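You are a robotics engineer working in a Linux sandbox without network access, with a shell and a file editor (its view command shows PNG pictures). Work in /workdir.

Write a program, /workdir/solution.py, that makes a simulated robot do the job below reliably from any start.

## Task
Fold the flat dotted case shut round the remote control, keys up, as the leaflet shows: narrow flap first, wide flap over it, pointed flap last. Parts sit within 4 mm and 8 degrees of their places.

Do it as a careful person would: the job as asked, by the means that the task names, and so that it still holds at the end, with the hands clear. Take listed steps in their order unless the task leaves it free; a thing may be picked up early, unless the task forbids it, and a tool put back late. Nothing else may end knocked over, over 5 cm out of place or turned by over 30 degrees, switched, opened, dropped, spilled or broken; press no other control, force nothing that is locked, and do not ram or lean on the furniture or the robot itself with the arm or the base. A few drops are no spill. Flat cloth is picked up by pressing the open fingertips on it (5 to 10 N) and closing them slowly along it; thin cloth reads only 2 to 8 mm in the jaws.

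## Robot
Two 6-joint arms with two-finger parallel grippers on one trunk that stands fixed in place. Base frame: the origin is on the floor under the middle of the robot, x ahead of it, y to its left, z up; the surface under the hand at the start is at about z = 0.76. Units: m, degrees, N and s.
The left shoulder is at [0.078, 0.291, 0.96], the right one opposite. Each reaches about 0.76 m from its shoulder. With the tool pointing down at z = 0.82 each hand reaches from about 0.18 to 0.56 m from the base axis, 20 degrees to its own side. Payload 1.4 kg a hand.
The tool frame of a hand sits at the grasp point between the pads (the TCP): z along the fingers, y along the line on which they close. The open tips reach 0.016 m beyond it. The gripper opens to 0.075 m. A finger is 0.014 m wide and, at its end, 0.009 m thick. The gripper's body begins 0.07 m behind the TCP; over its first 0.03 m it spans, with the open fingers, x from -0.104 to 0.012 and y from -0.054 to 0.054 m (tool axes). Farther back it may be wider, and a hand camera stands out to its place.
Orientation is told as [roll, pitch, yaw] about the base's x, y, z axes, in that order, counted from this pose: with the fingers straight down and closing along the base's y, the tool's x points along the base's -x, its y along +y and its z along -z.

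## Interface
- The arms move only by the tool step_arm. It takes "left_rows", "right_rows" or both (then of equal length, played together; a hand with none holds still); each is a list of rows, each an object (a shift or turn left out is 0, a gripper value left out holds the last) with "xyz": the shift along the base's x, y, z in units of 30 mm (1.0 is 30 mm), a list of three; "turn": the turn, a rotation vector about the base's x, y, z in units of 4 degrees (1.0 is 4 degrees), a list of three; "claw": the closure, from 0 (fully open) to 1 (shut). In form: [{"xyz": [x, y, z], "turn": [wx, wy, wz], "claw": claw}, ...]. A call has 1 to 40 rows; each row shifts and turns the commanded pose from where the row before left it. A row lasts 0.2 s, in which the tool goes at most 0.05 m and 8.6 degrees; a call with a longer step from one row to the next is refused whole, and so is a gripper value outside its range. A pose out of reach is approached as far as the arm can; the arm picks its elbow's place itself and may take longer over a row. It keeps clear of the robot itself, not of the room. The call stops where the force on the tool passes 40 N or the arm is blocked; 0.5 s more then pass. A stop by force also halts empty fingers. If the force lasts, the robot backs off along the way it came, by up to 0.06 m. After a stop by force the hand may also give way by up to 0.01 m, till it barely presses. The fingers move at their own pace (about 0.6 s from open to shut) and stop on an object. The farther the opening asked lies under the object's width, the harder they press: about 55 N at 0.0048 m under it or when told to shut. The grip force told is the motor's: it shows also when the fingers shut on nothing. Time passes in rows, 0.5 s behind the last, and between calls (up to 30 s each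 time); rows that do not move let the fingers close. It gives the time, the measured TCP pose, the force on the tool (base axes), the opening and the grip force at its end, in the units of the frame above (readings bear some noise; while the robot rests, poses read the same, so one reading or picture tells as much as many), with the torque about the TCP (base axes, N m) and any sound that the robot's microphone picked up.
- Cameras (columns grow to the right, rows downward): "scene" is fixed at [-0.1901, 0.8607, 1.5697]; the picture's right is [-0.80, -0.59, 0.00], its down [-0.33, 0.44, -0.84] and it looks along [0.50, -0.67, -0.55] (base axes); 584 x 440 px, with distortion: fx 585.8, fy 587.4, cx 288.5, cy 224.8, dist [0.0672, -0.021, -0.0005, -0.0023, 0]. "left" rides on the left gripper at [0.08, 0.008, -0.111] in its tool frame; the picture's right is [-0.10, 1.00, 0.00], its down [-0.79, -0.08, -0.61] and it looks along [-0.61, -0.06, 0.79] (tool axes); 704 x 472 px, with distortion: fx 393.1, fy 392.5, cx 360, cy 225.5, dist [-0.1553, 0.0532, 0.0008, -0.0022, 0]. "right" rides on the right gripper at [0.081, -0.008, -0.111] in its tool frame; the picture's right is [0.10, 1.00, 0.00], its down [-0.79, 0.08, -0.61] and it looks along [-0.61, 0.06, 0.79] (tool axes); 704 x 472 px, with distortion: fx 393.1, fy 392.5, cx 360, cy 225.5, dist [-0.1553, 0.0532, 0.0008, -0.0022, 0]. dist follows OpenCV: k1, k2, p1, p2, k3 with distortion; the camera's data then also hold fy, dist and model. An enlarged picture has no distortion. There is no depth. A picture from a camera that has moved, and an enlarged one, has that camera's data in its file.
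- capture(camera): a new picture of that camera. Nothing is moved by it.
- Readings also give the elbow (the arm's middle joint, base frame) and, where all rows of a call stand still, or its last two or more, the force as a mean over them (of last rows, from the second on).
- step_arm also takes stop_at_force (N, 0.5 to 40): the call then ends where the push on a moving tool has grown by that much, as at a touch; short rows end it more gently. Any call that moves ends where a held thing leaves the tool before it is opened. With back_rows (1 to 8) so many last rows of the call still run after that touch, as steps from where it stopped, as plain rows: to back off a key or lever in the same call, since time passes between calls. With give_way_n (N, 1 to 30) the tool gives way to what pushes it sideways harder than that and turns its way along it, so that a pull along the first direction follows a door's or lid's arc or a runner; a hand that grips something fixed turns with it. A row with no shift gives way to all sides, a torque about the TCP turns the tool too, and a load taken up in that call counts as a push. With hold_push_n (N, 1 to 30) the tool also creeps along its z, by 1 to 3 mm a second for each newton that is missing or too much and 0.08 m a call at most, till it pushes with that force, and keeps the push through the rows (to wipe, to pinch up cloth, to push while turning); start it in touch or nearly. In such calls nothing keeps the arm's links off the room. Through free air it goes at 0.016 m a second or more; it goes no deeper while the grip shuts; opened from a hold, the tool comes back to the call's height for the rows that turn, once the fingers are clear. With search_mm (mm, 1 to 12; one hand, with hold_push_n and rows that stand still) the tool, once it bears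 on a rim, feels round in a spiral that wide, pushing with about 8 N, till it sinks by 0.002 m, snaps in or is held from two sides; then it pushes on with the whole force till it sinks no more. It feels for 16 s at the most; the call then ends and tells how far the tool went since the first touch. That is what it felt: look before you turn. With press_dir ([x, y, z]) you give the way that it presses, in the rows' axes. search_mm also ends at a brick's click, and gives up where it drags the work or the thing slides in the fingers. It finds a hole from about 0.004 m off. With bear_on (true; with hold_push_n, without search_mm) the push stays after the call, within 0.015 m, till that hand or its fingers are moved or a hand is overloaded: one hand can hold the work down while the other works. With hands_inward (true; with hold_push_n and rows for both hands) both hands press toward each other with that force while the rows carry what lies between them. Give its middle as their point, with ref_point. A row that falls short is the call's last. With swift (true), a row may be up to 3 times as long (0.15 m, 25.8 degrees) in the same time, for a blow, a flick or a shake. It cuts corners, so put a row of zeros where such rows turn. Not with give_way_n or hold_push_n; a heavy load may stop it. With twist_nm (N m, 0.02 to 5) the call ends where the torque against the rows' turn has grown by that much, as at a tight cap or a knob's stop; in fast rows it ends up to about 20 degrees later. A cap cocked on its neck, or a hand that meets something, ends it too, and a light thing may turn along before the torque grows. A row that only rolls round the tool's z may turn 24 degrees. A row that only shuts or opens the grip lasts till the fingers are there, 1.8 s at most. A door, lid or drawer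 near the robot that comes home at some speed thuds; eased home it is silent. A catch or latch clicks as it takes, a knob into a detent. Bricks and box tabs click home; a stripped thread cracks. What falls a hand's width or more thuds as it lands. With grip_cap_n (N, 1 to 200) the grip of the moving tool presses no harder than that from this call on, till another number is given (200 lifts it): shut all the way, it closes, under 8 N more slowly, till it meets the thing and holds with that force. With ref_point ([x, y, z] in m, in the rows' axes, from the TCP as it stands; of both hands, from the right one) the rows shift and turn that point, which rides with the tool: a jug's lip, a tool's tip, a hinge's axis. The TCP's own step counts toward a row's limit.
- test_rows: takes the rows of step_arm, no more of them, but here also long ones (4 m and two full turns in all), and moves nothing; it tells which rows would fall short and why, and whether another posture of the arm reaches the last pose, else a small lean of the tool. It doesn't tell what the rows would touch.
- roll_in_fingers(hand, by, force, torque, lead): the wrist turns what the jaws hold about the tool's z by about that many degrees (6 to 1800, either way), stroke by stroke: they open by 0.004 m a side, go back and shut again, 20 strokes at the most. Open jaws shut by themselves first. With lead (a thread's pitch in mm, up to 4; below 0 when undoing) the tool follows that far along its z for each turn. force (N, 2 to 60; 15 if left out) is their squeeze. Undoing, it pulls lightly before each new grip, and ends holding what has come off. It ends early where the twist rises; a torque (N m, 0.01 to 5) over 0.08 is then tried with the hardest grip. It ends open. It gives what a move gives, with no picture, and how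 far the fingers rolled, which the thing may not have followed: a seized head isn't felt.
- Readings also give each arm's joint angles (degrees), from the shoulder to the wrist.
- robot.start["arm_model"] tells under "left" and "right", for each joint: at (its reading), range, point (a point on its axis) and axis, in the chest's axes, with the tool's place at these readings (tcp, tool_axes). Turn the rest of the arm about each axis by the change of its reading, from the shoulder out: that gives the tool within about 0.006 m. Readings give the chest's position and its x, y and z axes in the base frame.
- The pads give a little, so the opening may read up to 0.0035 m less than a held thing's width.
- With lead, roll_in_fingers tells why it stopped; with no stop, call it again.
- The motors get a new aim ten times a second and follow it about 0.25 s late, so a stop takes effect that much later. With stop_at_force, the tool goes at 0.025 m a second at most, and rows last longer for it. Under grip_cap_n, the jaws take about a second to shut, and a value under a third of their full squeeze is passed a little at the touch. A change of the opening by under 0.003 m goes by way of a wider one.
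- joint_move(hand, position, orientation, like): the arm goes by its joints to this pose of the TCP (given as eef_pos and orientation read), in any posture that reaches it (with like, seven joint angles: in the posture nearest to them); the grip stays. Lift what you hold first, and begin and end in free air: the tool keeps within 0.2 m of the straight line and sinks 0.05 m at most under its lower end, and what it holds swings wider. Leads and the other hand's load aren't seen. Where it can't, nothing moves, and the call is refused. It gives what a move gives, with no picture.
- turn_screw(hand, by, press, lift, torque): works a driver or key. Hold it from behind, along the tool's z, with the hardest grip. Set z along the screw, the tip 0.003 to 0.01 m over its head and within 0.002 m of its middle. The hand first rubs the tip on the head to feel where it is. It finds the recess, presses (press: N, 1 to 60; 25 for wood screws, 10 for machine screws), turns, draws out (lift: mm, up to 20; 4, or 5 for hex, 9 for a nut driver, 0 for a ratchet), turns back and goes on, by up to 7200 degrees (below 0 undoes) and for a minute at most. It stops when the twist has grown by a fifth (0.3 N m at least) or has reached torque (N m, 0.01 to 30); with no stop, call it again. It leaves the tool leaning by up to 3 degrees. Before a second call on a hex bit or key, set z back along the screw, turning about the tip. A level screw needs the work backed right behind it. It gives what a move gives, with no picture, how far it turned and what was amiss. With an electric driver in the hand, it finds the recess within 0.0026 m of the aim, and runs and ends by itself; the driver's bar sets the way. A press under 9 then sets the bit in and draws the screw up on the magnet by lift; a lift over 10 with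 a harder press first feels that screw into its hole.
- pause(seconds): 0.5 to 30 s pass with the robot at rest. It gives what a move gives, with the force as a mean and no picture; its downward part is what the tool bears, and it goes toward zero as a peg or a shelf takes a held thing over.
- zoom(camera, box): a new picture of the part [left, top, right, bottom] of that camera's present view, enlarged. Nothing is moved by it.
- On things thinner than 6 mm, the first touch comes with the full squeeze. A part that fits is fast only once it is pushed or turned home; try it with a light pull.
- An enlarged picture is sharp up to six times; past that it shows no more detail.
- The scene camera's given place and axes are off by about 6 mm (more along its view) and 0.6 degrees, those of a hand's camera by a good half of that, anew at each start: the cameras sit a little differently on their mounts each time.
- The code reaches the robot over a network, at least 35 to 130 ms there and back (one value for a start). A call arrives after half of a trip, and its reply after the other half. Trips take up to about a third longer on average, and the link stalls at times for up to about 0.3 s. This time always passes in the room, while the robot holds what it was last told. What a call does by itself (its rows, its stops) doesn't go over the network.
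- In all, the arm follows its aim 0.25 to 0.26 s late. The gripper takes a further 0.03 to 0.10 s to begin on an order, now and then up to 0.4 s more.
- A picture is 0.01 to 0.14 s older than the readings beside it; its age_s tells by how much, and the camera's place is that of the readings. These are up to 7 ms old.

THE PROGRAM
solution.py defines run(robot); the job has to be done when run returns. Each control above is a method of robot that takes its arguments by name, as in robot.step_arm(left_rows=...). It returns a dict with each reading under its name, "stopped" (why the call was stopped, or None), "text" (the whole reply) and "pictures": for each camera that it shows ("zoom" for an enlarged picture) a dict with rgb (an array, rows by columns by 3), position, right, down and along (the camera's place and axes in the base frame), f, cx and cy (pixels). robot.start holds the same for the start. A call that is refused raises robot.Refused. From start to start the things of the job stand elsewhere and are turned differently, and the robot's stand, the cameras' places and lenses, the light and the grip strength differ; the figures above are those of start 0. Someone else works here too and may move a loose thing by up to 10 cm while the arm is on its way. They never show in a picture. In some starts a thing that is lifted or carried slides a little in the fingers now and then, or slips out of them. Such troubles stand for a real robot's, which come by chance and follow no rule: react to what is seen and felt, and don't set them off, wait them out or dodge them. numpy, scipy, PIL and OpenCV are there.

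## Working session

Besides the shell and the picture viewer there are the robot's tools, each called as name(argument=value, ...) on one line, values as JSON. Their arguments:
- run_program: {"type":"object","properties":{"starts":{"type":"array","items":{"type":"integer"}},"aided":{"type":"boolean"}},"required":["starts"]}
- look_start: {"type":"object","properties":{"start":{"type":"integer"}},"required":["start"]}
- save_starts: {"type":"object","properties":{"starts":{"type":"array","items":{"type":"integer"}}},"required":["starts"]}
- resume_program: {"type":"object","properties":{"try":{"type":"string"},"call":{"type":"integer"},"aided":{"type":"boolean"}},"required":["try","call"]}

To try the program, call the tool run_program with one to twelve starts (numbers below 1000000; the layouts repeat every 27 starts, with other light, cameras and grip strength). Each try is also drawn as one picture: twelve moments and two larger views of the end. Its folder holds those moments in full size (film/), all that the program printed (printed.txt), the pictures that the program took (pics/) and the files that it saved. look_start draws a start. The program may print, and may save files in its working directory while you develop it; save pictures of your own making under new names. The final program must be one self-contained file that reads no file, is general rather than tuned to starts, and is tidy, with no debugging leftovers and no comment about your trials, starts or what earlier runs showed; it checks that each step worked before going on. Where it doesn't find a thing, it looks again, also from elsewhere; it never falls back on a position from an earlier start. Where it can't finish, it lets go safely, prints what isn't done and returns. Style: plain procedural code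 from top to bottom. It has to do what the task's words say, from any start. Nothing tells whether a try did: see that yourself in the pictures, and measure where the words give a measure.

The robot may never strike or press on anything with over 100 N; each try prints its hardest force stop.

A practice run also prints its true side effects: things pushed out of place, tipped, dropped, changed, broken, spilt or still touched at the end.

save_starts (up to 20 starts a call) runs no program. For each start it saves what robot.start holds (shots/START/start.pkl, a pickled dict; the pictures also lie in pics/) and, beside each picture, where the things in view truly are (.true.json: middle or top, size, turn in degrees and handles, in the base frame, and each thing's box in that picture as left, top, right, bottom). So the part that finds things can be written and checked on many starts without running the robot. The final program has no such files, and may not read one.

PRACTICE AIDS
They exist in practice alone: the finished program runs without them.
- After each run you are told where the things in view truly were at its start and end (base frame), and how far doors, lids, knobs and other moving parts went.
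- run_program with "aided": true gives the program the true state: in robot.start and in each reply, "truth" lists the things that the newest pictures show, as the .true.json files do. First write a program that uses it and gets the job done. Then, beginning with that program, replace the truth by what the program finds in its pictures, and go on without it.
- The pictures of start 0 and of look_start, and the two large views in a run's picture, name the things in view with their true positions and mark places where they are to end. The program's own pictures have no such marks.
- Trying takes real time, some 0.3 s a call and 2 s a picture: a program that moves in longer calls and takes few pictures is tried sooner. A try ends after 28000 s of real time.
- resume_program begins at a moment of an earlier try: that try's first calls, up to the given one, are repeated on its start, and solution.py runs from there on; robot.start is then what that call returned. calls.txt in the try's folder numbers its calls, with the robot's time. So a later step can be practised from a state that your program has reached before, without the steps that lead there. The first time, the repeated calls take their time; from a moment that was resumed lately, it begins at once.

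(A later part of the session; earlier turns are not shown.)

```bash
cd /workdir; cat src/p6_main.py; cat src/p1_model.py
```

```text
# ---------------------------------------------------------------- the job

def survey():
    """Find the leaflet and the case, and let each hand learn from several views of the case how far it is off."""
    pic = take_picture("scene")
    st.present = [LEAFLET_BODY]
    find_on_table(pic, LEAFLET, [LEAFLET_BODY], leaflet_layers(pic), np.arange(90, 271, 3), 0.008)
    st.present = PANELS + [LEAFLET_BODY]
    find_on_table(pic, CASE, PANELS, case_layers(pic), np.arange(0, 360, 6), 0.007)
    for hand in SIDE:
        park(hand)
    pic = take_picture("scene")
    result = fit(pic, st.present, st.x)
    if result.share > 0.55:
        adopt(result)
    note_free_table(pic)
    for hand in SIDE:
        seen = []
        for distance in (0.33, 0.25, 0.25, 0.3):
            seen.append(look_at_case([hand], distance, seen))
    assume_on_table(REMOTE, (0.53, -0.18), 0, 0.1, 90)
    look_at_remote()


def tries(count, failure):
    yield from range(count)
    raise Trouble(failure)


def bring_remote_in_reach(make_plans=remote_grips):
    for _ in tries(5, "the remote stays out of reach"):
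        if REMOTE_BODY not in st.present or best_plan(make_plans()):
            return
        rake()
        find_remote()


def place_case():
    goal = choose_place()
    for attempt in tries(7, "the case can't be pulled to where the hands reach all round it"):
        off = norm(st.x[CASE[:2]] - goal[:2]) + abs(wrap(st.x[CASE[5]] - goal[2])) / 500
        if off < 0.012 or off < 0.03 and awkwardness(st.x[CASE[PLANAR]]) < awkwardness(goal) + 0.3:
            return
        drag(goal)


def lay_remote():
    for attempt in tries(9, "the remote does not get to its place in the case"):
        find_remote()
        off = np.r_[(st.x[REMOTE] - st.x[CASE])[:3] @ euler(st.x[CASE[3:]]) - UP * FLOOR, wrap(st.x[REMOTE[5]] - st.x[CASE[5]])]
        if norm(off[:2]) < 0.0024 + 0.00015 * attempt and abs(off[2]) < 0.003 and abs(off[3]) < 1.6:
            st.remote_in = True
            assume(REMOTE, [off[0], off[1], FLOOR, 0, 0, off[3]], [0.001, 0.001, 0.0002, 0.1, 0.1, 0.5])
            return
        bring_remote_in_reach(remote_plans)
        carry_remote()


def raise_halfway(flap):
    """Lift the flap and lead it up until its side can be pushed."""
    side = HINGE[flap][0]
    for _ in tries(7, "the %s does not stay up" % NAME[side]):
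        if elevation(flap) < 58:
            push(flap, 74, 0.012)
        elif angle(side) < 38 or elevation(flap) < 88:
            carry(flap, 55, [110, 100])
        else:
            return


def stand(panel, aim, enough):
    for attempt in tries(7, "the %s does not stand" % NAME[panel]):
        if angle(panel) >= enough:
            return
        if angle(panel) < 38:
            push(panel, 60, 0.005, bite=0.004, last=0.007, leans=(5, 10, 0, 15, 25))
        else:
            push(panel, aim + attempt / 2, 0.005, bite=0, leans=(15, 25, 5, 35))


def lay_down(flap, last, avoid=()):
    side = HINGE[flap][0]
    for attempt in tries(5, "the %s does not lie flat" % NAME[flap]):
        stand(side, 85, 78)
        if min(angle(flap) + 92, elevation(flap) + 3) > 176 or elevation(flap) > 178:
            return
        push(flap, min(angle(side), 90) + 90, 0.02 if flap == POINTED_FLAP else 0.012, last=last + 0.0005 * attempt,
             slide=0.007 + 0.003 * (angle(flap) < 40), leans=(0, 10, 20, -10, 30), avoid=avoid)


def open_wide_flap():
    """Raise the wide side by its flap, which stays upright so that the narrow flap can go under it."""
    for _ in tries(7, "the wide side does not rise with its flap open"):
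        side = np.clip(angle(WIDE_SIDE), 80, 88)
        if elevation(WIDE_FLAP) < 58:
            push(WIDE_FLAP, 72, 0.012)
        elif angle(WIDE_SIDE) < 55 or angle(WIDE_FLAP) > 26 or not 78 < elevation(WIDE_FLAP) < 118:
            carry(WIDE_FLAP, side, [side + 8, side + 16])
        else:
            return


def stand_sides():
    """Stand both long sides up, the narrow flap leaning in."""
    raise_halfway(NARROW_FLAP)
    open_wide_flap()
    stand(WIDE_SIDE, 87, 83)
    raise_halfway(NARROW_FLAP)
    stand(NARROW_SIDE, 86, 83)


def shut_narrow_flap():
    """Press the flap down. If its side leans in then, draw the flap back with the fingertips on it."""
    if elevation(NARROW_FLAP) < 165:
        open_wide_flap()
    lay_down(NARROW_FLAP, 0.0, [WIDE_FLAP])
    for _ in range(3):
        if angle(NARROW_SIDE) > 95:
            push(NARROW_FLAP, 185, 0.024, bite=0.003, last=0.003, avoid=[WIDE_FLAP],
                 slide=2 * LENGTH[NARROW_SIDE] * np.radians(angle(NARROW_SIDE) - 89))


def shut_wide_flap():
    lay_down(WIDE_FLAP, 0.001)
    squeeze()
    lay_down(WIDE_FLAP, 0.001)


def look_again(hands, panel):
    doubt(crease(panel), 7)
    look_at_case(hands, panel=panel)


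def stand_ends():
    stand(SHORT_END, 93, 85)
    raise_halfway(POINTED_FLAP)
    stand(HEAD_END, 93, 85)
    look_again(SIDE, SHORT_END)
    stand(SHORT_END, 93, 85)


def shut_pointed_flap():
    lay_down(POINTED_FLAP, 0.001)


def check_shut():
    """Look at the case from two sides and go over the folds again if one of them is off."""
    for _ in tries(3, "a fold is still off"):
        look_again(["left"], SHORT_END)
        look_again(["right"], HEAD_END)
        off = np.array([angle(panel) - 90 for panel in (NARROW_SIDE, WIDE_SIDE, WIDE_FLAP, SHORT_END, HEAD_END, POINTED_FLAP)])
        if abs(off).max() < 6.5:
            return
        if abs(off[:3]).max() >= 6.5:
            shut_wide_flap()
        stand_ends()
        shut_pointed_flap()


def let_go():
    """Put down what a hand holds, open it and lift it clear."""
    for hand in SIDE:
        p, R = tool_now(hand)
        rows = lambda shift: [{"xyz": list(shift / 8 / 0.03)}] * 8
        if st.holding == hand:
            play_rows(hand, rows(UP * (TABLE_Z + TIP - p[2])), stop_at_force=8)
        if st.holding == hand or p[2] < summit(st.x) + TIP:
            set_jaws(hand, opening_now(hand) + 0.014)
            play_rows(hand, rows(-R[:, 2] * 0.03) + rows(UP * 0.05))
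            st.arm[hand].command = forward(hand, read_joints(hand, st.reply))
    st.holding = None
    jostled(st.x, metres=0.01, degrees=5)


def regroup():
    """After a setback, look at the case anew and pull it to a better place if it lies badly."""
    look_at_case(SIDE)
    if awkwardness(st.x[CASE[PLANAR]]) > 1.3:
        place_case()


def carry_out(step):
    for attempt in range(3):
        try:
            if attempt and step is not survey:
                regroup()
            step()
            return True
        except (Trouble, st.robot.Refused) as setback:
            print("Setback:", setback)
            let_go()
    return False


def run(robot):
    start_up(robot)
    steps = [survey, bring_remote_in_reach, place_case, lay_remote, stand_sides, shut_narrow_flap, shut_wide_flap,
             stand_ends, shut_pointed_flap, check_shut]
    while steps and carry_out(steps[0]):
        steps.pop(0)
    print("Not done: " + ", ".join(step.__name__.replace("_", " ") for step in steps) if steps else "The case is shut.")
"""Fold the flat dotted case shut round the remote control.

The case, the remote and the leaflet are modelled as solids and fitted to the edges in the pictures. The same fit
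learns how far the arms and cameras are off. Every fold is planned from the fitted state and looked at afterwards.
Lengths are in metres and angles in degrees.
"""
from itertools import product
from types import SimpleNamespace

import cv2
import numpy as np
from numpy.linalg import norm
from scipy.spatial import ConvexHull
from scipy.spatial.transform import Rotation

st = SimpleNamespace()


class Trouble(Exception):
    pass


# ---------------------------------------------------------------- geometry

X, Y, UP = np.eye(3)
DOWNWARD = np.diag([-1.0, 1.0, -1.0])
TABLE_Z = 0.76
WORK_FAR, WORK_RIGHT, WORK_CORNER = 0.78, -0.47, 0.98


def spin(vector):
    return cv2.Rodrigues(np.radians(np.asarray(vector, float)))[0]


def spin_between(start, end):
    return np.degrees(Rotation.from_matrix(end @ start.T).as_rotvec())


def euler(angles):
    return spin(UP * angles[2]) @ spin(Y * angles[1]) @ spin(X * angles[0])


def euler_of(R):
    return Rotation.from_matrix(R).as_euler("xyz", degrees=True)


def wrap(degrees):
    return (degrees + 180) % 360 - 180


def heading(vector):
    return np.degrees(np.arctan2(vector[1], vector[0]))


def ray_at(level, degrees):
    return level * np.cos(np.radians(degrees)) + UP * np.sin(np.radians(degrees))


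# ---------------------------------------------------------------- the arms

SIDE = {"left": 1, "right": -1}
JOINT_LOW = np.array([-148, -88, 14, -88, 2, -118.0])
JOINT_HIGH = np.array([173, 118, 175, 88, 178, 118.0])
JOINT_AT = np.array([[0.06, 0, 0.919], [0.08, 0, 0.96], [0.08, 0, 1.224], [0.02, 0, 1.469], [0.02, 0, 1.543],
                     [0.02, 0, 1.543]])
JOINT_PLAY = np.array([0.27, 0.75, 0.52, 0.36, 0.24, 0.38])
TIP = 0.016
MAX_OPENING = 0.075


def chain(hand, q):
    """Tool position and axes, and each joint's point and axis."""
    s = SIDE[hand]
    R, shift, points, axes = np.eye(3), np.zeros(3), [], []
    for at, axis, turn in zip(JOINT_AT + Y * 0.3 * s, (-s * UP, Y, Y, Y, -s * X, Y), q):
        points.append(R @ at + shift)
        axes.append(R @ axis)
        R = R @ spin(axis * turn)
        shift = points[-1] - R @ at
    return R @ [0.064, 0.1337 * s, 1.543] + shift, R @ spin(X * 90 * s), np.array(points), np.array(axes)


def forward(hand, q):
    return chain(hand, q)[:2]


def inverse(hand, p, R):
    s = SIDE[hand]
    wrist = p - R @ [0.044, 0, 0.1663] - [0.06, 0.3 * s, 0.96]
    azimuth = np.arctan2(wrist[1], wrist[0])
    out = np.array([np.cos(azimuth), np.sin(azimuth), 0])
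    pitch = np.arctan2(R[:, 2] @ out, R[2, 2]) % (2 * np.pi)
    r, h = wrist @ out - 0.02 - 0.074 * np.sin(pitch), wrist[2] - 0.074 * np.cos(pitch)
    upper, fore = 0.264, 0.25224
    cosine = (r * r + h * h - upper ** 2 - fore ** 2) / (2 * upper * fore)
    if abs(cosine) > 1:
        return None
    shoulder = np.arctan2(r, h) - np.arctan2(fore * np.sqrt(1 - cosine ** 2), upper + fore * cosine)
    elbow = np.arccos(cosine) + np.radians(13.76)
    ahead = np.cos(pitch) * out - np.sin(pitch) * UP
    lean = np.pi / 2 + s * np.arcsin(R[1, 2] * out[0] - R[0, 2] * out[1])
    roll = -s * np.arctan2(ahead @ -R[:, 1], ahead @ R[:, 0])
    return np.degrees([-s * azimuth, shoulder, elbow, pitch - shoulder - elbow, lean, roll])


def weight_torques(hand, q):
    p, R, points, axes = chain(hand, q)
    masses = [(1.2, (points[1] + points[2]) / 2, 2), (1.0, (points[2] + points[3]) / 2, 3), (0.45, points[3], 4),
              (0.4, points[4], 5), (0.7, p - R @ [0.044, 0, 0.1], 6)]
    return sum(9.81 * mass * (np.arange(6) < carried) * ((at - points)[:, 0] * axes[:, 1] - (at - points)[:, 1] * axes[:, 0])
               for mass, at, carried in masses)


# ---------------------------------------------------------------- what is estimated

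CASE, CREASES, REMOTE, LEAFLET, JITTER = (np.arange(*r) for r in ((0, 6), (6, 13), (13, 19), (19, 25), (25, 31)))
MOUNT = {"left": np.arange(31, 37), "right": np.arange(37, 43), "scene": np.arange(43, 49)}
OFFSET = {"left": np.arange(49, 55), "right": np.arange(55, 61)}
SAG = {"left": np.arange(61, 67), "right": np.arange(67, 73)}
POSE_STEP = [1e-4] * 3 + [0.03] * 3
STEP = np.array(POSE_STEP + [0.03] * 7 + POSE_STEP * 6 + [0.03] * 24)
PLANAR = [0, 1, 5]
THINGS = np.r_[CASE, CREASES, REMOTE]


def assume(indices, values, spreads):
    """Forget what was known of these quantities and start from the given values."""
    st.x[indices] = values
    st.P[indices, :] = st.P[:, indices] = 0
    st.P[indices, indices] = np.square(spreads)


def doubt(indices, spreads):
    st.P[indices, indices] += np.square(spreads)


def spread(indices):
    return np.sqrt(st.P[indices, indices])


def assume_on_table(thing, place, yaw, metres, degrees):
    assume(thing, [place[0], place[1], TABLE_Z, 0, 0, yaw], [metres, metres, 0.0002, 0.1, 0.05, degrees])


def joint_error(hand, q, x):
    return x[OFFSET[hand]] + x[SAG[hand]] * weight_torques(hand, q)


# ---------------------------------------------------------------- the things as solids

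TABLE, PINK, RED, BLACK, PAPER = range(5)
(BASE, NARROW_SIDE, NARROW_FLAP, WIDE_SIDE, WIDE_FLAP, SHORT_END, HEAD_END, POINTED_FLAP,
 REMOTE_BODY, LEAFLET_BODY) = range(10)
PANELS = list(range(8))
NAME = ["base", "narrow side", "narrow flap", "wide side", "wide flap", "short end", "head end", "pointed flap"]
SKIN = 0.0014
HINGE_Z = 0.0017
FLOOR = HINGE_Z + SKIN
REMOTE_TOP = 0.016
RED_KEY = np.array([-0.068, -0.012, 0.017])
LENGTH = [0, 0.0234, 0.044, 0.0273, 0.0548, 0.0283, 0.0313, 0.062]
MOST_FOLDED = [108, 106, 108, 106, 92, 92, 100]
HALF_WIDTH = [0, 0.0908, 0.0908, 0.0908, 0.0908, 0.0287, 0.0287, 0.027]
HINGE = {NARROW_SIDE: (BASE, -90, 0.027), NARROW_FLAP: (NARROW_SIDE, 0, LENGTH[NARROW_SIDE]),
         WIDE_SIDE: (BASE, 90, 0.027), WIDE_FLAP: (WIDE_SIDE, 0, LENGTH[WIDE_SIDE]),
         SHORT_END: (BASE, 180, 0.093), HEAD_END: (BASE, 0, 0.093), POINTED_FLAP: (HEAD_END, 0, LENGTH[HEAD_END])}


def solid(rings, spacing=0.008):
    """The convex hull of some outlines, with points along those outlines."""
    rings = np.array(rings, float)
    points, ways = [], []
    for ring in rings:
        for a, b in zip(ring, np.roll(ring, -1, 0)):
            n = max(1, round(norm(b - a) / spacing))
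            points += [a + (b - a) * (i + 0.5) / n for i in range(n)]
            ways += [(b - a) / n] * n
    planes = np.unique(ConvexHull(rings.reshape(-1, 3)).equations.round(6), axis=0)
    return SimpleNamespace(planes=planes, points=np.array(points), ways=np.array(ways))


def sheet(outline):
    return solid([[(a, b, z) for a, b in outline] for z in (-SKIN, SKIN)])


def rectangle(start, end, half):
    return [(start, -half), (end, -half), (end, half), (start, half)]


def remote_ring(inset, z, corner=0.0125):
    return [np.array([a * (0.0876 - corner), b * (0.0226 - corner), z]) + spin(UP * (90 * k + t))[:, 0] * (corner - inset)
            for k, (a, b) in enumerate([(1, 1), (-1, 1), (-1, -1), (1, -1)]) for t in (0, 30, 60, 90)]


def on_leaflet(across, up):
    return Y * across + ray_at(X, 117) * up


SOLIDS = ([sheet(rectangle(-0.093, 0.093, 0.027))]
          + [sheet(rectangle(0, LENGTH[i], HALF_WIDTH[i])) for i in range(1, 7)]
          + [sheet([(0, -0.027), (0.03, -0.027), (LENGTH[POINTED_FLAP], 0), (0.03, 0.027), (0, 0.027)]),
             solid([remote_ring(*ring) for ring in ((0.0027, 0.0012), (0, 0.005), (0, 0.0127), (0.002, 0.0154))]),
             solid([[on_leaflet(a, b) - X * depth for a, b in ((-0.21, 0), (0.21, 0), (0.21, 0.297), (-0.21, 0.297))]
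                    for depth in (0, 0.003)], 0.02)])


def crease(panel):
    return CREASES[panel - 1]


def angle(panel):
    return st.x[crease(panel)]


def elevation(panel):
    return 0 if panel == BASE else angle(panel) + elevation(HINGE[panel][0])


def outward(panel):
    parent, turn, _ = HINGE[panel]
    return spin(UP * (st.x[CASE[5]] + turn))[:, 0] if parent == BASE else outward(parent)


def changed(indices, values, x=None):
    x = (st.x if x is None else x).copy()
    x[indices] = values
    return x


def frames(x):
    """Axes and origin of each solid. A panel's x runs away from its crease and its z out of its inner face.
    The remote's x runs away from its red key; once it lies in the case, its pose is counted from the case's."""
    R = euler(x[CASE[3:]])
    poses = [(R, x[CASE[:3]] + R[:, 2] * HINGE_Z)]
    for panel, (parent, turn, reach) in HINGE.items():
        R, origin = poses[parent]
        R = R @ spin(UP * turn)
        poses.append((R @ spin(-Y * x[crease(panel)]), origin + R[:, 0] * reach))
    return poses + [(euler(pose[3:]), pose[:3]) for pose in (x[REMOTE] + x[CASE] * st.remote_in, x[LEAFLET])]


def placed(poses, owner, local):
    R, origin = np.array([pose[0] for pose in poses]), np.array([pose[1] for pose in poses])
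    return np.einsum("nij,nj->ni", R[owner], local) + origin[owner]


def outline_of(parts, x):
    poses = frames(x)
    return np.vstack([SOLIDS[part].points @ poses[part][0].T + poses[part][1] for part in parts])


def cast(eye, rays, poses, parts):
    """What each ray meets first: its colour, its distance and the solid."""
    colour, depth, owner = np.full(len(rays), TABLE), np.full(len(rays), 9.0), np.full(len(rays), -1)
    for part in parts:
        R, origin = poses[part]
        planes = SOLIDS[part].planes
        slope = rays @ R @ planes[:, :3].T
        t = -(planes[:, :3] @ ((eye - origin) @ R) + planes[:, 3]) / np.where(slope == 0, 1e-9, slope)
        enter = np.where(slope < 0, t, -9)
        near = enter.max(1)
        hit = (near < np.where(slope >= 0, t, 9).min(1)) & (near < depth) & (near > 0)
        inner = planes[enter[hit].argmax(1), 2] > 0.9
        colour[hit] = {REMOTE_BODY: BLACK, LEAFLET_BODY: PAPER}.get(part, np.where(inner, PINK, RED))
        depth[hit], owner[hit] = near[hit], part
    return colour, depth, owner
```

```bash
cd /workdir; cat src/p2_vision.py; cat dev/ed.py dev/wrapper.py dev/build.py
```

```text
# ---------------------------------------------------------------- pictures

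SHADE = np.array([[10, 80, 190], [215, 180, 175], [165, 35, 45], [45, 45, 45], [190, 190, 190.0]])
CONTRAST = np.zeros((5, 5, 3))
for (one, two), weights in {(TABLE, PINK): (1, 0, -1), (TABLE, RED): (1, 0, -1), (TABLE, BLACK): (1, 0, -1),
                              (TABLE, PAPER): (1, 0, -1), (PINK, RED): (1, -1.25, 0), (BLACK, PINK): (1, 0, 0),
                              (BLACK, RED): (1, -1, 0)}.items():
    CONTRAST[one, two], CONTRAST[two, one] = weights, -np.array(weights)

FINGER_HULLS = [[(0.007, 0, 0.016), (-0.009, 0, 0.016), (0.007, 0.003, 0.016), (-0.009, 0.003, 0.016),
                 (0.008, 0, -0.014), (-0.03, 0, -0.014), (0.008, 0.007, -0.014), (-0.03, 0.007, -0.014)],
                [(0.008, 0, -0.014), (-0.03, 0, -0.014), (0.008, 0.007, -0.014), (-0.03, 0.007, -0.014),
                 (0.009, 0, -0.066), (-0.085, 0, -0.066), (0.009, 0.029, -0.066), (-0.085, 0.029, -0.066)]]
FINGER_EDGES = [((4.9, 2.74, 16), (7, 6.32, -13.9), 14), ((7, 6.32, -13.9), (7, 21.4, -50), 14),
                ((-52.7, 0, -50), (-26.7, 0, -10), 10), ((-26.7, 0, -10), (-7.5, 0, 16), 8),
                ((-7.5, 0, 16), (4.9, 0, 16), 5), ((4.9, 0, 16), (4.9, 2.74, 16), 1)]


def camera_pose(pic, x):
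    """Where the camera truly was, by the estimate x."""
    R = pic.axes @ spin(x[MOUNT[pic.name][3:]])
    eye = pic.eye + pic.axes @ x[MOUNT[pic.name][:3]]
    if pic.name in SIDE:
        p, tool = forward(pic.name, pic.q + x[OFFSET[pic.name]] + x[SAG[pic.name]] * pic.torques)
        turn = tool @ pic.tool[1].T
        eye, R = p + turn @ (eye - pic.tool[0]), turn @ R
    return eye + x[JITTER[:3]], R @ spin(x[JITTER[3:]])


def project(pic, camera, points):
    local = (points - camera[0]) @ camera[1]
    a, b = (local[:, :2] / np.maximum(local[:, 2:], 0.01)).clip(-1.6, 1.6).T
    k1, k2, p1, p2, k3 = pic.dist
    r = a * a + b * b
    gain = 1 + r * (k1 + r * (k2 + r * k3))
    return np.c_[a * gain + 2 * p1 * a * b + p2 * (r + 2 * a * a), b * gain + p1 * (r + 2 * b * b) + 2 * p2 * a * b] * pic.f + pic.c


def sample(image, uv):
    flat = uv.reshape(len(uv), -1, 2).astype(np.float32)
    values = cv2.remap(image, flat[..., 0], flat[..., 1], cv2.INTER_LINEAR)
    return values.reshape(uv.shape[:-1] + image.shape[2:])


def in_view(pic, uv):
    return sample(pic.clear, uv) > 0.99


def fixed_camera(pic, x):
    """The camera's pose in the frame of its hand."""
    p, R = pic.tool
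    return (pic.eye + pic.axes @ x[MOUNT[pic.name][:3]] - p) @ R, R.T @ pic.axes @ spin(x[MOUNT[pic.name][3:]])


def blank_fingers(pic):
    hulls = [(np.array(hull) + Y * pic.opening / 2) * [1, s, 1] for hull in FINGER_HULLS for s in (1, -1)]
    hulls.append(np.array(list(product((0.012, -0.1), (-0.056, 0.056), (-0.058, -0.085)))))
    mask = np.zeros(pic.rgb.shape[:2], np.uint8)
    for hull in hulls:
        cv2.fillConvexPoly(mask, cv2.convexHull(project(pic, fixed_camera(pic, st.x), hull).astype(np.int32)), 1)
    grow = 2 * int(4 + 4000 * spread(MOUNT[pic.name][0])) + 1
    pic.clear[cv2.dilate(mask, np.ones((grow, grow), np.uint8)) > 0] = 0


def soft(value):
    return 0.5 + 0.5 * np.tanh(value)


def picture_from(name, data, reply):
    pic = SimpleNamespace(name=name, eye=np.array(data["position"]), dist=data.get("dist", np.zeros(5)),
                          axes=np.array([data["right"], data["down"], data["along"]]).T,
                          f=np.array([data["f"], data.get("fy", data["f"])]), c=np.array([data["cx"], data["cy"]]),
                          rgb=cv2.GaussianBlur(data["rgb"].astype(np.float32), (0, 0), 0.7))
    pic.clear = np.zeros(pic.rgb.shape[:2], np.float32)
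    pic.clear[4:-4, 4:-4] = 1
    r, g, b = cv2.GaussianBlur(pic.rgb, (0, 0), 1.0).transpose(2, 0, 1)
    cyan = (2 * g + b) / 3
    pic.blue = soft(((cyan - r) / (cyan + r + 20) / np.clip(0.37 - b / 700, 0.034, 0.15) - 1) / 0.45)
    pic.redness = (r - g) / (r + g + 20)
    pic.red = soft((pic.redness - 0.3) / 0.08) * soft(((r - b) / (r + b + 20) - 0.1) / 0.08)
    pic.light = np.maximum(pic.blue, np.clip(r / 170, 0, 1))
    if name in SIDE:
        pic.q = read_joints(name, reply)
        pic.tool, pic.torques = forward(name, pic.q), weight_torques(name, pic.q)
        pic.opening = reply[name + "_grip_width"]
        blank_fingers(pic)
    assume(JITTER, 0, [0.0005] * 3 + [0.12] * 3)
    return pic


def read_joints(hand, reply):
    q = inverse(hand, np.array(reply[hand + "_eef_pos"]), euler(reply[hand + "_orientation"]) @ DOWNWARD)
    return np.delete(reply[hand + "_joint angles"], 2) if q is None else q


def edge_points(pic, x, parts):
    """The points on the outlines of these solids at which the picture should show an edge or a crease line."""
    poses, camera = frames(x), camera_pose(pic, x)
    owner = np.concatenate([np.full(len(SOLIDS[part].points), part) for part in parts])
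    local, way = np.vstack([SOLIDS[part].points for part in parts]), np.vstack([SOLIDS[part].ways for part in parts])
    line = (owner > BASE) & (owner <= POINTED_FLAP) & (local[:, 0] == 0) & (local[:, 2] > 0)
    local[line, 0] = SKIN * np.tan(np.radians(x[crease(owner[line])]) / 2)
    points = placed(poses, owner, local)
    tangent = placed(poses, owner, local + way) - points
    distance = norm(points - camera[0], axis=1)
    ray = (points - camera[0]) / distance[:, None]
    aside = np.cross(ray, tangent)
    aside /= norm(aside, axis=1)[:, None] * pic.f[0]
    colour, depth, _ = cast(camera[0], np.vstack([ray + aside * k for k in (-3.5, -0.6, 0.6, 3.5)]), poses,
                           {*st.present, *parts})
    far, near, near_other, far_other = colour.reshape(4, -1)
    weights = CONTRAST[far, far_other]
    step = ((SHADE[near_other] - SHADE[near]) * weights).sum(1) > 0.5 * ((SHADE[far_other] - SHADE[far]) * weights).sum(1)
    step &= ~line
    line &= (far == PINK) & (far_other == PINK)
    weights[line] = CONTRAST[PINK, RED]
    uv = project(pic, camera, points)
    along = project(pic, camera, points + tangent / 2) - project(pic, camera, points - tangent / 2)
    normal = along[:, ::-1] * [-1, 1] / (norm(along, axis=1)[:, None] + 1e-9)
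    normal *= np.sign(((project(pic, camera, points + aside * distance[:, None]) - uv) * normal).sum(1))[:, None]
    keep = (step | line) & (depth.reshape(4, -1)[1:3].min(0) > distance - 0.003)
    keep &= (ray @ camera[1][:, 2] > 0.55) & in_view(pic, uv)
    return SimpleNamespace(owner=owner[keep], local=local[keep], uv=uv[keep], along=along[keep], normal=normal[keep],
                           weights=weights[keep], line=line[keep])


def best_offsets(score, liking):
    """For each row the place of the best peak, counted from the middle, and its liking."""
    k = liking[:, 1:-1].argmax(1) + 1
    rows = np.arange(len(k))
    before, top, after = score[rows, k - 1], score[rows, k], score[rows, k + 1]
    fine = np.clip((after - before) / (2 * (2 * top - before - after) + 1e-6), -0.5, 0.5)
    return k - score.shape[1] // 2 + fine, liking[rows, k] * (top >= before) * (top >= after)


def find_edges(pic, edges, reach):
    offsets = np.arange(-reach - 3, reach + 4)
    grid = (edges.uv[:, None, None] + offsets[None, :, None, None] * edges.normal[:, None, None]
            + np.linspace(-0.5, 0.5, 9)[None, None, :, None] * edges.along[:, None, None])
    rgb = sample(pic.rgb, grid)
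    value = (rgb * edges.weights[:, None, None]).sum(3)
    level = rgb.max(3).mean(2)
    rise = np.median(value[:, 4:-2] - value[:, 2:-4], axis=2)
    ridge = np.sort(value[:, 3:-3] - (value[:, :-6] + value[:, 6:]) / 2, axis=2)[:, :, 2]
    score = np.where(edges.line[:, None], ridge, rise) * in_view(pic, grid[:, 3:-3, 4])
    level = np.maximum(level[:, :-6], level[:, 6:]) + 15
    shift, strength = best_offsets(score, score / level * np.exp(-0.5 * (offsets[3:-3] / reach) ** 2))
    return shift, strength > 0.04


def solve(x, P, across, shift, found, reach, active):
    """One robust step that joins the measured edge shifts with what is already known."""
    root = np.linalg.cholesky(P)
    J = np.array([across(x + STEP * (np.arange(len(x)) == k)) / STEP[k] for k in active]).T @ root[active]
    prior, d = np.linalg.solve(root, x - st.x), np.zeros(len(x))
    for scale in np.array([1, 0.5, 0.3, 0.2, 0.2]) * (reach + 1):
        w = found / (1 + ((shift - J @ d) / scale) ** 2) ** 2 / (0.7 + 0.15 * reach) ** 2
        H = J.T @ (J * w[:, None]) + np.eye(len(x))
        d = np.linalg.solve(H, J.T @ (w * shift) - prior)
    P = root @ np.linalg.solve(H, root.T)
    return x + root @ d, (P + P.T) / 2, found & (abs(shift - J @ d) < 1.5)


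def fit_edges(pic, parts, x, prior):
    active = np.r_[THINGS, LEAFLET, JITTER, MOUNT[pic.name]]
    if pic.name in SIDE:
        active = np.r_[active, OFFSET[pic.name], SAG[pic.name]]
    for reach in (16, 10, 6, 4, 3) if pic.name in SIDE else (8, 6, 4, 3):
        edges = edge_points(pic, x, parts)
        if len(edges.uv) < 10:
            return SimpleNamespace(x=st.x, P=st.P, share=0.0, seen=np.zeros(10), met=np.zeros(10))
        across = lambda y: ((project(pic, camera_pose(pic, y), placed(frames(y), edges.owner, edges.local))
                             - edges.uv) * edges.normal).sum(1)
        x, P, met = solve(x, prior, across, *find_edges(pic, edges, reach), reach, active)
        x[CREASES] = x[CREASES].clip(-3, MOST_FOLDED)
    return SimpleNamespace(x=x, P=P, share=met.mean(), edges=edges, hits=met, seen=np.bincount(edges.owner, minlength=10),
                           met=np.bincount(edges.owner[met], minlength=10))


def surprise(x):
    """How far the state x is from the estimate: 1 or more is not to be put down to chance."""
    return (x - st.x) @ np.linalg.solve(st.P, x - st.x) / 60


def fit(pic, parts, start):
    """Fit these solids to the picture. Where the outcome is a surprise, the things have moved, not the cameras."""
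    x = start
    if surprise(start) < 1:
        result = fit_edges(pic, parts, start, st.P)
        if surprise(result.x) < 1:
            return result
        x = result.x
    change = np.maximum(abs(x - st.x), abs(start - st.x))[THINGS]
    return fit_edges(pic, parts, start, st.P + np.diag(changed(THINGS, 4 * change ** 2, 0 * start)))


def adopt(result):
    st.x, st.P = result.x, result.P


def fit_fingers(pic):
    """Learn from the outline of the open fingers how the hand's camera sits."""
    spans = [(np.array(a) / 1000 + Y * pic.opening / 2, np.subtract(b, a) / 1000 / n, i, s)
             for a, b, n in FINGER_EDGES for i in range(n) for s in (1, -1)]
    points = np.array([(a + way * (i + 0.5)) * [1, s, 1] for a, way, i, s in spans])
    ways = np.array([way * [1, s, 1] * s for _, way, _, s in spans])
    mount, bright = MOUNT[pic.name], pic.rgb.max(2)

    def outline(x):
        camera = fixed_camera(pic, x)
        uv = project(pic, camera, points)
        along = project(pic, camera, points + ways / 10) - uv
        return uv, along[:, ::-1] * [1, -1] / norm(along, axis=1)[:, None]

    def contrast(x):
        uv, normal = outline(x)
        return np.tanh((sample(bright, uv + 2 * normal) - sample(bright, uv - 2 * normal)) / 25).sum()

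    tries = [st.x.copy() for _ in range(13 * 13 * 7)]
    for x, offset in zip(tries, product(np.linspace(-3, 3, 13), np.linspace(-3, 3, 13), np.linspace(-3, 3, 7))):
        x[mount[:3]] += spread(mount[:3]) * offset
    x = max(tries, key=contrast)
    for reach in (5, 4, 3, 3):
        uv, normal = outline(x)
        values = sample(bright, uv[:, None] + np.arange(-reach - 1, reach + 2)[None, :, None] * normal[:, None])
        shift, strength = best_offsets(*[values[:, 2:] - values[:, :-2]] * 2)
        x, P, met = solve(x, st.P, lambda y: ((outline(y)[0] - uv) * normal).sum(1), shift, strength > 12, reach, mount)
    if met.mean() > 0.7:
        st.x, st.P = x, P
    return met.mean() > 0.7


def sweep(pic, layers, centre, radius, yaws, cell, count=4):
    """The best few places and yaws on the table for a set of marks, each layer being a picture and its points."""
    camera = camera_pose(pic, st.x)
    n = int(radius / cell) + 1
    pad = int(max(norm(points[:, :2], axis=1).max() for _, points in layers) / cell) + 2
    axis = np.arange(-n - pad, n + pad + 1) * cell
    ground = np.dstack(np.meshgrid(axis + centre[0], axis + centre[1], [TABLE_Z], indexing="ij")).reshape(-1, 3)
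    total = np.zeros((len(yaws), 2 * n + 1, 2 * n + 1), np.float32)
    for image, points in layers:
        levels = np.round(points[:, 2] / 0.005).astype(int)
        for level in set(levels):
            uv = project(pic, camera, ground + UP * level * 0.005).reshape(len(axis), -1, 2)
            flat = sample(image * pic.clear, uv) / len(points)
            for k, yaw in enumerate(yaws):
                for i, j in np.round(points[levels == level] @ spin(UP * yaw).T / cell).astype(int)[:, :2] + pad:
                    total[k] += flat[i:i + 2 * n + 1, j:j + 2 * n + 1]
    x, y = np.meshgrid(centre[0] + axis[pad:-pad], centre[1] + axis[pad:-pad], indexing="ij")
    total[:, (x > WORK_FAR) | (y < WORK_RIGHT) | (x - y > WORK_CORNER)] = -9
    found, m = [], int(0.025 / cell)
    for _ in range(count):
        k, i, j = np.unravel_index(total.argmax(), total.shape)
        found.append([centre[0] + (i - n) * cell, centre[1] + (j - n) * cell, yaws[k]])
        total[abs(wrap(yaws - yaws[k])) < 25, max(0, i - m):i + m + 1, max(0, j - m):j + m + 1] = -9
    return found


def case_layers(pic):
    """Marks just inside the case's outline, which should not be blue, and just outside, which should."""
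    poses, inner, outer = frames(changed(CASE, 0)), [], []
    for panel in PANELS:
        half = len(SOLIDS[panel].points) // 2
        points, ways = SOLIDS[panel].points[:half] * [1, 1, 0], SOLIDS[panel].ways[:half]
        out = np.cross(ways, UP) / norm(ways, axis=1)[:, None]
        inner.append(placed(poses, np.full(half, panel), points - out * 0.006))
        outer.append(placed(poses, np.full(half, panel), points + out * 0.009))
    inner, outer = np.vstack(inner), np.vstack(outer)
    for a, b in product((-0.005, 0.005), repeat=2):
        outer = outer[cast(UP * 3, outer + [a, b, -3], poses, PANELS)[0] == TABLE]
    return [(1 - 2 * pic.blue, inner[::2]), (2 * pic.blue - 1, outer)]


def remote_layers(ground):
    """Marks on the remote, where the ground should not show, and round it, where it should."""
    rows = np.linspace(-0.07, 0.07, 9)
    return [(1 - 2 * ground, np.array(remote_ring(0.007, 0.014) + list(product(rows, (-0.015, 0, 0.015), [0.014])))),
            (2 * ground - 1, np.array(remote_ring(-0.016, 0.005) + list(product(rows, (-0.04, 0.04), [0.005]))))]


def leaflet_layers(pic):
    """Marks on the leaflet's red drawings, on its blank paper, and on the table before it."""
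    bars = [((-0.18, 0.143), (-0.11, 0.121)), ((-0.045, 0.155), (0.023, 0.136)), ((-0.05, 0.072), (0.05, 0.042)),
            ((0.08, 0.047), (0.185, 0.047))]
    across = np.linspace(-0.195, 0.195, 14)
    return [(2 * pic.red - 1, np.array([on_leaflet(*point) for bar in bars for point in np.linspace(*bar, 8)])),
            (1 - 2 * (pic.red + pic.blue), np.array([on_leaflet(a, b) for a in across for b in (0.01, 0.1, 0.185)])),
            (pic.blue - 0.5, np.array([(0.012, a, 0) for a in across]))]


def shown_at(pic, image, points):
    return sample(image * pic.clear, project(pic, camera_pose(pic, st.x), points))


def colour_clues(pic):
    """Rays through the surroundings of the case, and how badly each colour would suit what they show."""
    eye, axes = camera_pose(pic, st.x)
    grid = np.dstack(np.meshgrid(np.arange(-420, 420, 6), np.arange(-270, 270, 6), pic.f[:1]))
    rays = grid.reshape(-1, 3) @ axes.T
    rays /= norm(rays, axis=1)[:, None]
    used = (norm(np.cross(rays, case_middle() - eye), axis=1) < 0.25) & (rays[:, 2] < -0.1) & (shown_at(pic, 1, eye + rays) > 0.99)
    rays = rays[used]
    if len(rays) < 50:
        return None
    blue, light, redness = (shown_at(pic, image, eye + rays) for image in (pic.blue, pic.light, cv2.blur(pic.redness, (5, 5))))
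    red, pale = soft((redness - 0.33) / 0.05), soft((0.18 - redness) / 0.05)
    bare = on_map(cv2.erode(st.free * table_top(), np.ones((5, 5))), eye + rays * ((TABLE_Z - eye[2]) / rays[:, 2:]))
    costs = [(1 - blue) * bare, blue + 0.6 * red, np.maximum(blue, 0.7 * pale),
             blue + red + 0.3 * (light > 0.95), 0 * blue]
    return SimpleNamespace(rays=rays @ axes, costs=np.array(costs).T, used=used.reshape(grid.shape[:2]))


def misfit(pic, clues, x):
    """Where the picture has other colours than the state x would give: how much of it lies at the case,
    as a share of the case's area, and how much there is in all."""
    eye, axes = camera_pose(pic, x)
    colour, _, owner = cast(eye, clues.rays @ axes.T, frames(x), st.present)
    costs, case = clues.costs[np.arange(len(colour)), colour], np.zeros(clues.used.shape, np.uint8)
    case[clues.used] = np.isin(owner, PANELS)
    return costs[cv2.dilate(case, np.ones((7, 7)))[clues.used] > 0].sum() / (case.sum() + 100), costs.sum() / 1500


def slid(pic, clues, x):
    """The state x with the case at the place nearby that suits the picture's colours best."""
    for step in (0.012, 0.006, 0.003):
        near = [changed(CASE[:2], x[CASE[:2]] + way, x) for way in product((0, -step, step), repeat=2)]
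        x = min(near, key=lambda y: misfit(pic, clues, y)[1])
    return x


def refolded(pic, clues, x):
    """The state x with the creases that suit the picture's colours best."""
    eye, axes = camera_pose(pic, x)
    rays = clues.rays @ axes.T
    for chain_of in [(WIDE_SIDE, WIDE_FLAP), (NARROW_SIDE, NARROW_FLAP), (HEAD_END, POINTED_FLAP), (SHORT_END,)]:
        rest, limit, _ = cast(eye, rays, frames(x), [part for part in st.present if part not in chain_of])
        creases = crease(np.array(chain_of))

        def cost(angles):
            colour, depth, _ = cast(eye, rays, frames(changed(creases, angles, x)), chain_of)
            return (clues.costs[np.arange(len(rays)), np.where(depth < limit, colour, rest)].sum()
                    + 0.2 * abs(angles - st.x[creases]).sum())

        best = min([x[creases]] + list(np.array(list(product(range(4, 105, 12), repeat=len(creases))))), key=cost)
        x = changed(creases, min(best + np.array(list(product((0, -4, 4), repeat=len(creases)))), key=cost), x)
    return x


# ---------------------------------------------------------------- the free part of the table

CELL = 0.01
MAP = np.dstack(np.meshgrid(np.arange(0.1, 0.9, CELL), np.arange(-0.6, 0.6, CELL), [TABLE_Z], indexing="ij")).reshape(80, -1, 3)


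def on_map(image, points):
    return sample(image, (points - MAP[0, 0])[:, 1::-1] / CELL)


def map_of(parts):
    """The cells under these solids."""
    return (cast(UP * 9, MAP.reshape(-1, 3) - UP * 9, frames(st.x), parts)[2] >= 0).reshape(MAP.shape[:2]).astype(np.uint8)


def note_free_table(pic):
    blue = shown_at(pic, pic.blue, MAP.reshape(-1, 3)).reshape(MAP.shape[:2]) > 0.7
    st.bare |= blue
    st.free = np.maximum(st.free, blue | (cv2.dilate(map_of(PANELS), np.ones((5, 5))) > 0))


def table_top():
    """The cells within the outline of the largest patch of bare table."""
    count, labels, sizes, _ = cv2.connectedComponentsWithStats(cv2.erode(st.bare.astype(np.uint8), np.ones((3, 3))))
    table = np.zeros(st.bare.shape, np.uint8)
    if count > 1:
        patch = labels == 1 + sizes[1:, cv2.CC_STAT_AREA].argmax()
        cv2.fillConvexPoly(table, cv2.convexHull(cv2.findNonZero(patch.astype(np.uint8))), 1)
    return table


def depth_in(cells):
    """For each cell how far inside the given ones it is, below zero outside them."""
    inside, outside = (cv2.distanceTransform(mask.astype(np.uint8), cv2.DIST_L2, 5) for mask in (cells > 0, cells == 0))
    return (np.where(cells > 0, inside - 0.5, 0.5 - outside) * CELL).astype(np.float32)
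import glob
def sub(a,b,f=None):
    fs=[f] if f else [g for g in sorted(glob.glob('/workdir/src/p*.py')) if a in open(g).read()]
    assert len(fs)==1,(fs,a)
    s=open(fs[0]).read(); assert s.count(a)==1,(s.count(a),a); open(fs[0],'w').write(s.replace(a,b))
def redo(start,end,new):
    """replace from start up to (not including) end"""
    fs=[g for g in sorted(glob.glob('/workdir/src/p*.py')) if start in open(g).read()]; assert len(fs)==1,(fs,start)
    s=open(fs[0]).read(); assert s.count(start)==1,start; a=s.index(start); b=s.index(end,a+len(start)) if end else len(s); open(fs[0],'w').write(s[:a]+new+s[b:])
import sys; sys.path.insert(0,'/workdir/dev')
import build,hook,traceback; build.load(globals())
real_run=run
def run(robot):
    spy=hook.install(globals(),robot,['look_at_remote','rake','drag','carry_remote','push','carry','squeeze','choose_place']); spy.verbose=1
    try:
        real_run(spy)
    except Exception: spy.log(traceback.format_exc())
    spy.save()
import glob
def source(): return ''.join(open(f).read() for f in sorted(glob.glob('/workdir/src/p*.py')))
def load(g): exec(compile(source(),'/workdir/dev/all.py','exec'),g); open('/workdir/dev/all.py','w').write(source())
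if __name__=='__main__': open('/workdir/solution.py','w').write(source())
```

```bash
cd /workdir; cat dev/C dev/S; dev/C 037_start25 | cut -c1-200 | tail -75
```

```text
#!/usr/bin/env python3
# compact log: dev/C prefix [from-pattern] ; drops move lines whose true state did not change
import sys,subprocess,re
t=subprocess.run(['/workdir/dev/L']+sys.argv[1:2],capture_output=True,text=True).stdout
last=None; L=t.split('\n'); print(L[0]); L=L[1:]
if len(sys.argv)>2:
    i=next((i for i,l in enumerate(L) if re.search(sys.argv[2],l)),0); L=L[i:]
if len(sys.argv)>3:
    i=next((i for i,l in enumerate(L) if re.search(sys.argv[3],l)),len(L)); L=L[:i+1]
for l in L:
    m=re.match(r'  #(\d+) ([lr]) (\d+) (T.*) F (.*)',l)
    if m:
        if m.group(4)==last: continue
        last=m.group(4)
    if l.startswith(('    ~','  File "/workdir/dev/hook','    ^')) or re.match(r'\s+[~^]+$',l): continue
    if ' | ' in l:
        a,b=l.split(' | '); l=a if b==last else l; last=b
    print(l.replace(',762,',',').replace(',t0',''))
#!/usr/bin/env python3
# one-paragraph summary per run: dev/S prefix
import sys,glob,re
for d in sorted(glob.glob('/workdir/runs/'+sys.argv[1]+'*'),key=lambda d:int(d.split('start')[1])):
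    try: L=open(d+'/log.txt').read().split('\n')
    except: continue
    out=[]; T=None; E=None; t=''; cur=None; nF=0
    idx={'narrow side':(0,1),'narrow flap':(0,1),'wide side':(2,3),'wide flap':(2,3),'short end':(4,),'head end':(5,6),'pointed flap':(5,6)}
    def close():
        if cur is None: return
        a=(T or E or '').split()
        if cur[0] in('push','carry'): out.append(cur[0][0]+''.join(w[0] for w in cur[1].split()).upper()+':'+'/'.join(a[1+i] for i in idx[cur[1]]))
        elif cur[0]=='squeeze': out.append('sq:'+'/'.join(a[1:5]))
        elif cur[0]=='carry_remote': out.append('CR:'+(a[11] if len(a)>11 else '?').replace(',t0',''))
        elif cur[0]!='look_at_remote': out.append(cur[0][:5])
    for l in L:
        m=re.search(r'\bT( -?[\dna]+){7} c \S+ r \S+',l)
        if m: T=m.group(0)
        m=re.search(r'\bE( -?\d+){7} c \S+( r \S+)?',l)
        if m: E=m.group(0)
        if ' False ' in l: out.append('?'+l.split()[1][0])
        m=re.match(r'#(\d+) t(\d+) > (\w+) ?([a-z]+ [a-z]+)?',l)
        if m: close(); cur=(m.group(3),m.group(4)); t=f'#{m.group(1)} {m.group(2)}s'
        if l.startswith('PRINT') and 'is shut' not in l or ' ! ' in l or 'Error' in l: out.append('['+l.strip()[:110]+']')
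    close(); print(d[14:],t,' '.join(out)); print('   END',T,'|',E)
     ~ [-2.3612  1.2025 -0.9607] 2.7
  #300 r 2 T 99 84 92 89 84 6 12 c 445,-13,53 r 2,1,4,0 F [-1.  0. -0.] w 0.1
     ~ [-0.8865  0.7468 -0.0834] 3.3
  #301 r 2 T 99 84 92 89 91 6 12 c 445,-13,53 r 2,1,4,0 F [-1. -0. -0.] w 0.1
     ~ [ 0.33   -0.336   1.0808] 4.0
     ~ [-1.8436 -0.0834  0.658 ] 4.1
     ~ [-1.7892 -0.0472  0.4537] 4.1
     ~ [ 2.954   1.0176 -0.4222] 3.3
#307 case r True 0.96 n100 mis 0.04 f2 E 93 89 93 88 87 8 11 c 436,-10,54 r 1.7,0.8,3.2,0.4
#307 t1274 > push pointed flap 74 0.012
#310 case l True 0.87 n73 mis 0.03 f2 E 94 89 93 88 88 7 12 c 435,-7,54 r 1.7,0.8,3.2,0.4
   plan fold the pointed flap: left ease 1.00 cost 0.43 q [ 16.  58.  59.  48.  85. -19.]
     ~ [ 0.4842  1.8876 -0.1161] 1.1
     ~ [ 4.3399  2.2932 -0.0215] 1.4
  #314 l 18 T 99 84 92 89 91 0 54 c 441,-18,54 r 2,1,4,0 F [ 2. -1. -0.] w 0.0
     miss(case axes) [-0.8457  0.7726 -5.1511]
  #315 l 2 T 99 84 92 89 91 0 60 c 441,-18,54 r 2,1,4,0 F [-3.  1.  0.] w 0.0
     ~ [ 0.3801  6.03   -5.4842] 2.4
  #316 l 2 T 99 84 92 89 91 0 66 c 441,-18,54 r 2,1,4,0 F [-1.  1. -0.] w 0.0
     ~ [ 2.3056 -0.8132  1.3891] 1.6
  #317 l 2 T 99 84 92 89 91 0 67 c 441,-18,54 r 2,1,4,0 F [-1.  0.  0.] w 0.0
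     ~ [ 1.2    -0.7336  1.3829] 1.6
     ~ [-3.9693 -0.6991  0.7472] 1.5
#321 case l True 0.90 n109 mis 0.04 f3 E 94 89 93 87 89 2 66 c 432,-14,55 r 1.7,0.8,3.2,0.4
#321 t1314 > carry pointed flap 55
#323 case l True 0.90 n52 mis 0.04 f2 E 94 88 93 88 89 1 67 c 432,-12,55 r 1.7,0.8,3.2,0.4
   plan lead the pointed flap: left ease 1.00 cost 0.41 q [ 13.  49.  67.  48.  62. -14.]
     ~ [-3.2059  0.5656 -1.254 ] 0.8
     ~ [-0.914  -0.7331 -0.5603] 0.4
     ~ [-0.0097 -0.3215 -0.757 ] 0.4
  #328 l 5 T 99 84 92 89 91 2 66 c 440,-20,54 r 2,1,4,0 F [1. 1. 1.] w 5.4
  #329 l 30 T 99 84 92 89 91 54 56 c 441,-23,52 r 2,1,4,0 F [0. 0. 0.] w 5.4
     miss(case axes) [-2.4961 -3.4617 -0.97  ]
#333 case l True 0.95 n95 mis 0.04 f3 E 94 88 93 88 90 54 52 c 432,-17,54 r 1.7,0.8,3.2,0.4
#333 t1352 > push head end 93.0 0.005
#337 case l True 0.88 n85 mis 0.04 f2 E 94 89 93 88 89 52 55 c 433,-17,54 r 1.7,0.8,3.2,0.4
   plan fold the head end: left ease 0.97 cost 0.26 q [ 20.  59.  59.  51.  72. -13.]
     ~ [-0.7727 -0.3403  2.6572] 1.0
     ~ [-1.2628  0.657   0.4755] 1.0
     ~ [-1.0135  2.5605 -2.7279] 1.6
  #342 l 2 T 99 84 92 89 91 56 56 c 441,-23,52 r 2,1,4,0 F [-2.  0.  1.] w 0.1
     ~ [ 0.1707 -0.8031  0.9486] 1.4
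  #343 l 2 T 99 84 92 89 91 60 56 c 441,-23,52 r 2,1,4,0 F [1. 1. 1.] w 0.1
     ~ [ 1.0671 -1.232  -1.0269] 1.4
  #344 l 2 T 99 84 92 89 91 69 56 c 441,-23,52 r 2,1,4,0 F [-0.  0. -0.] w 0.1
     ~ [-0.1612  1.2479 -2.6288] 2.2
  #345 l 2 T 99 84 92 89 91 76 56 c 441,-23,52 r 2,1,4,0 F [-1.  1.  0.] w 0.1
     ~ [-0.2418  0.5302 -0.7679] 2.4
  #346 l 2 T 99 84 92 89 91 83 56 c 441,-23,52 r 2,1,4,0 F [-1.  1.  1.] w 0.1
     ~ [ 0.0959 -0.1948  0.0765] 2.5
  #347 l 2 T 99 84 92 89 91 89 56 c 441,-23,52 r 2,1,4,0 F [ 0.  1. -0.] w 0.1
     ~ [ 0.4633 -0.5681  0.6778] 2.5
     ~ [ 0.4633 -0.5681  0.6778] 2.5
     ~ [-4.2065 -1.9181  4.3713] 2.1
#352 case l True 0.98 n97 mis 0.04 f2 E 94 89 93 88 89 88 55 c 432,-18,53 r 1.7,0.8,3.2,0.4
#354 case l True 0.99 n71 mis 0.04 f2 E 94 89 93 88 90 88 55 c 432,-18,54 r 1.7,0.8,3.2,0.4
#354 t1400 > push pointed flap 178.2504146230269 0.02
#356 case l True 0.94 n66 mis 0.03 f1 E 94 89 93 88 89 88 55 c 432,-17,54 r 1.7,0.8,3.2,0.4
   plan fold the pointed flap: left ease 1.00 cost 0.25 q [32. 48. 66. 51. 89. -5.]
     ~ [ 1.3045  1.9409 -0.1547] 0.2
     ~ [ 0.5281 -0.5061  0.6991] 0.4
  #360 l 2 T 99 84 92 89 91 89 57 c 441,-23,52 r 2,1,4,0 F [ 0.  1. -0.] w 0.0
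     ~ [0.6442 0.092  1.9461] 0.3
  #361 l 8 T 99 84 92 89 91 90 89 c 441,-23,52 r 2,1,4,0 F [-1. -1.  0.] w 0.0
     miss(case axes) [0.8535 0.8816 0.5614]
     ~ [ 0.298  -1.2018  2.1177] 0.6
  #363 l 2 T 100 84 92 89 91 90 91 c 441,-23,52 r 2,1,4,0 F [ 0. -1.  3.] w 0.0
     ~ [-0.4514  0.3628  1.6974] 0.6
     ~ [-0.5281  0.3023  1.6973] 0.6
     ~ [-0.1624  3.6477 -5.4903] 0.3
#368 case l True 0.99 n86 mis 0.04 f3 E 94 89 93 88 89 89 90 c 431,-19,54 r 1.7,0.8,3.2,0.4
#370 case l True 0.97 n77 mis 0.04 f2 E 94 89 93 88 90 89 91 c 431,-19,54 r 1.7,0.8,3.2,0.4
#373 case r True 0.95 n92 mis 0.04 f3 E 94 89 93 88 90 88 90 c 431,-18,54 r 1.7,0.8,3.2,0.4
PRINT The case is shut.
```

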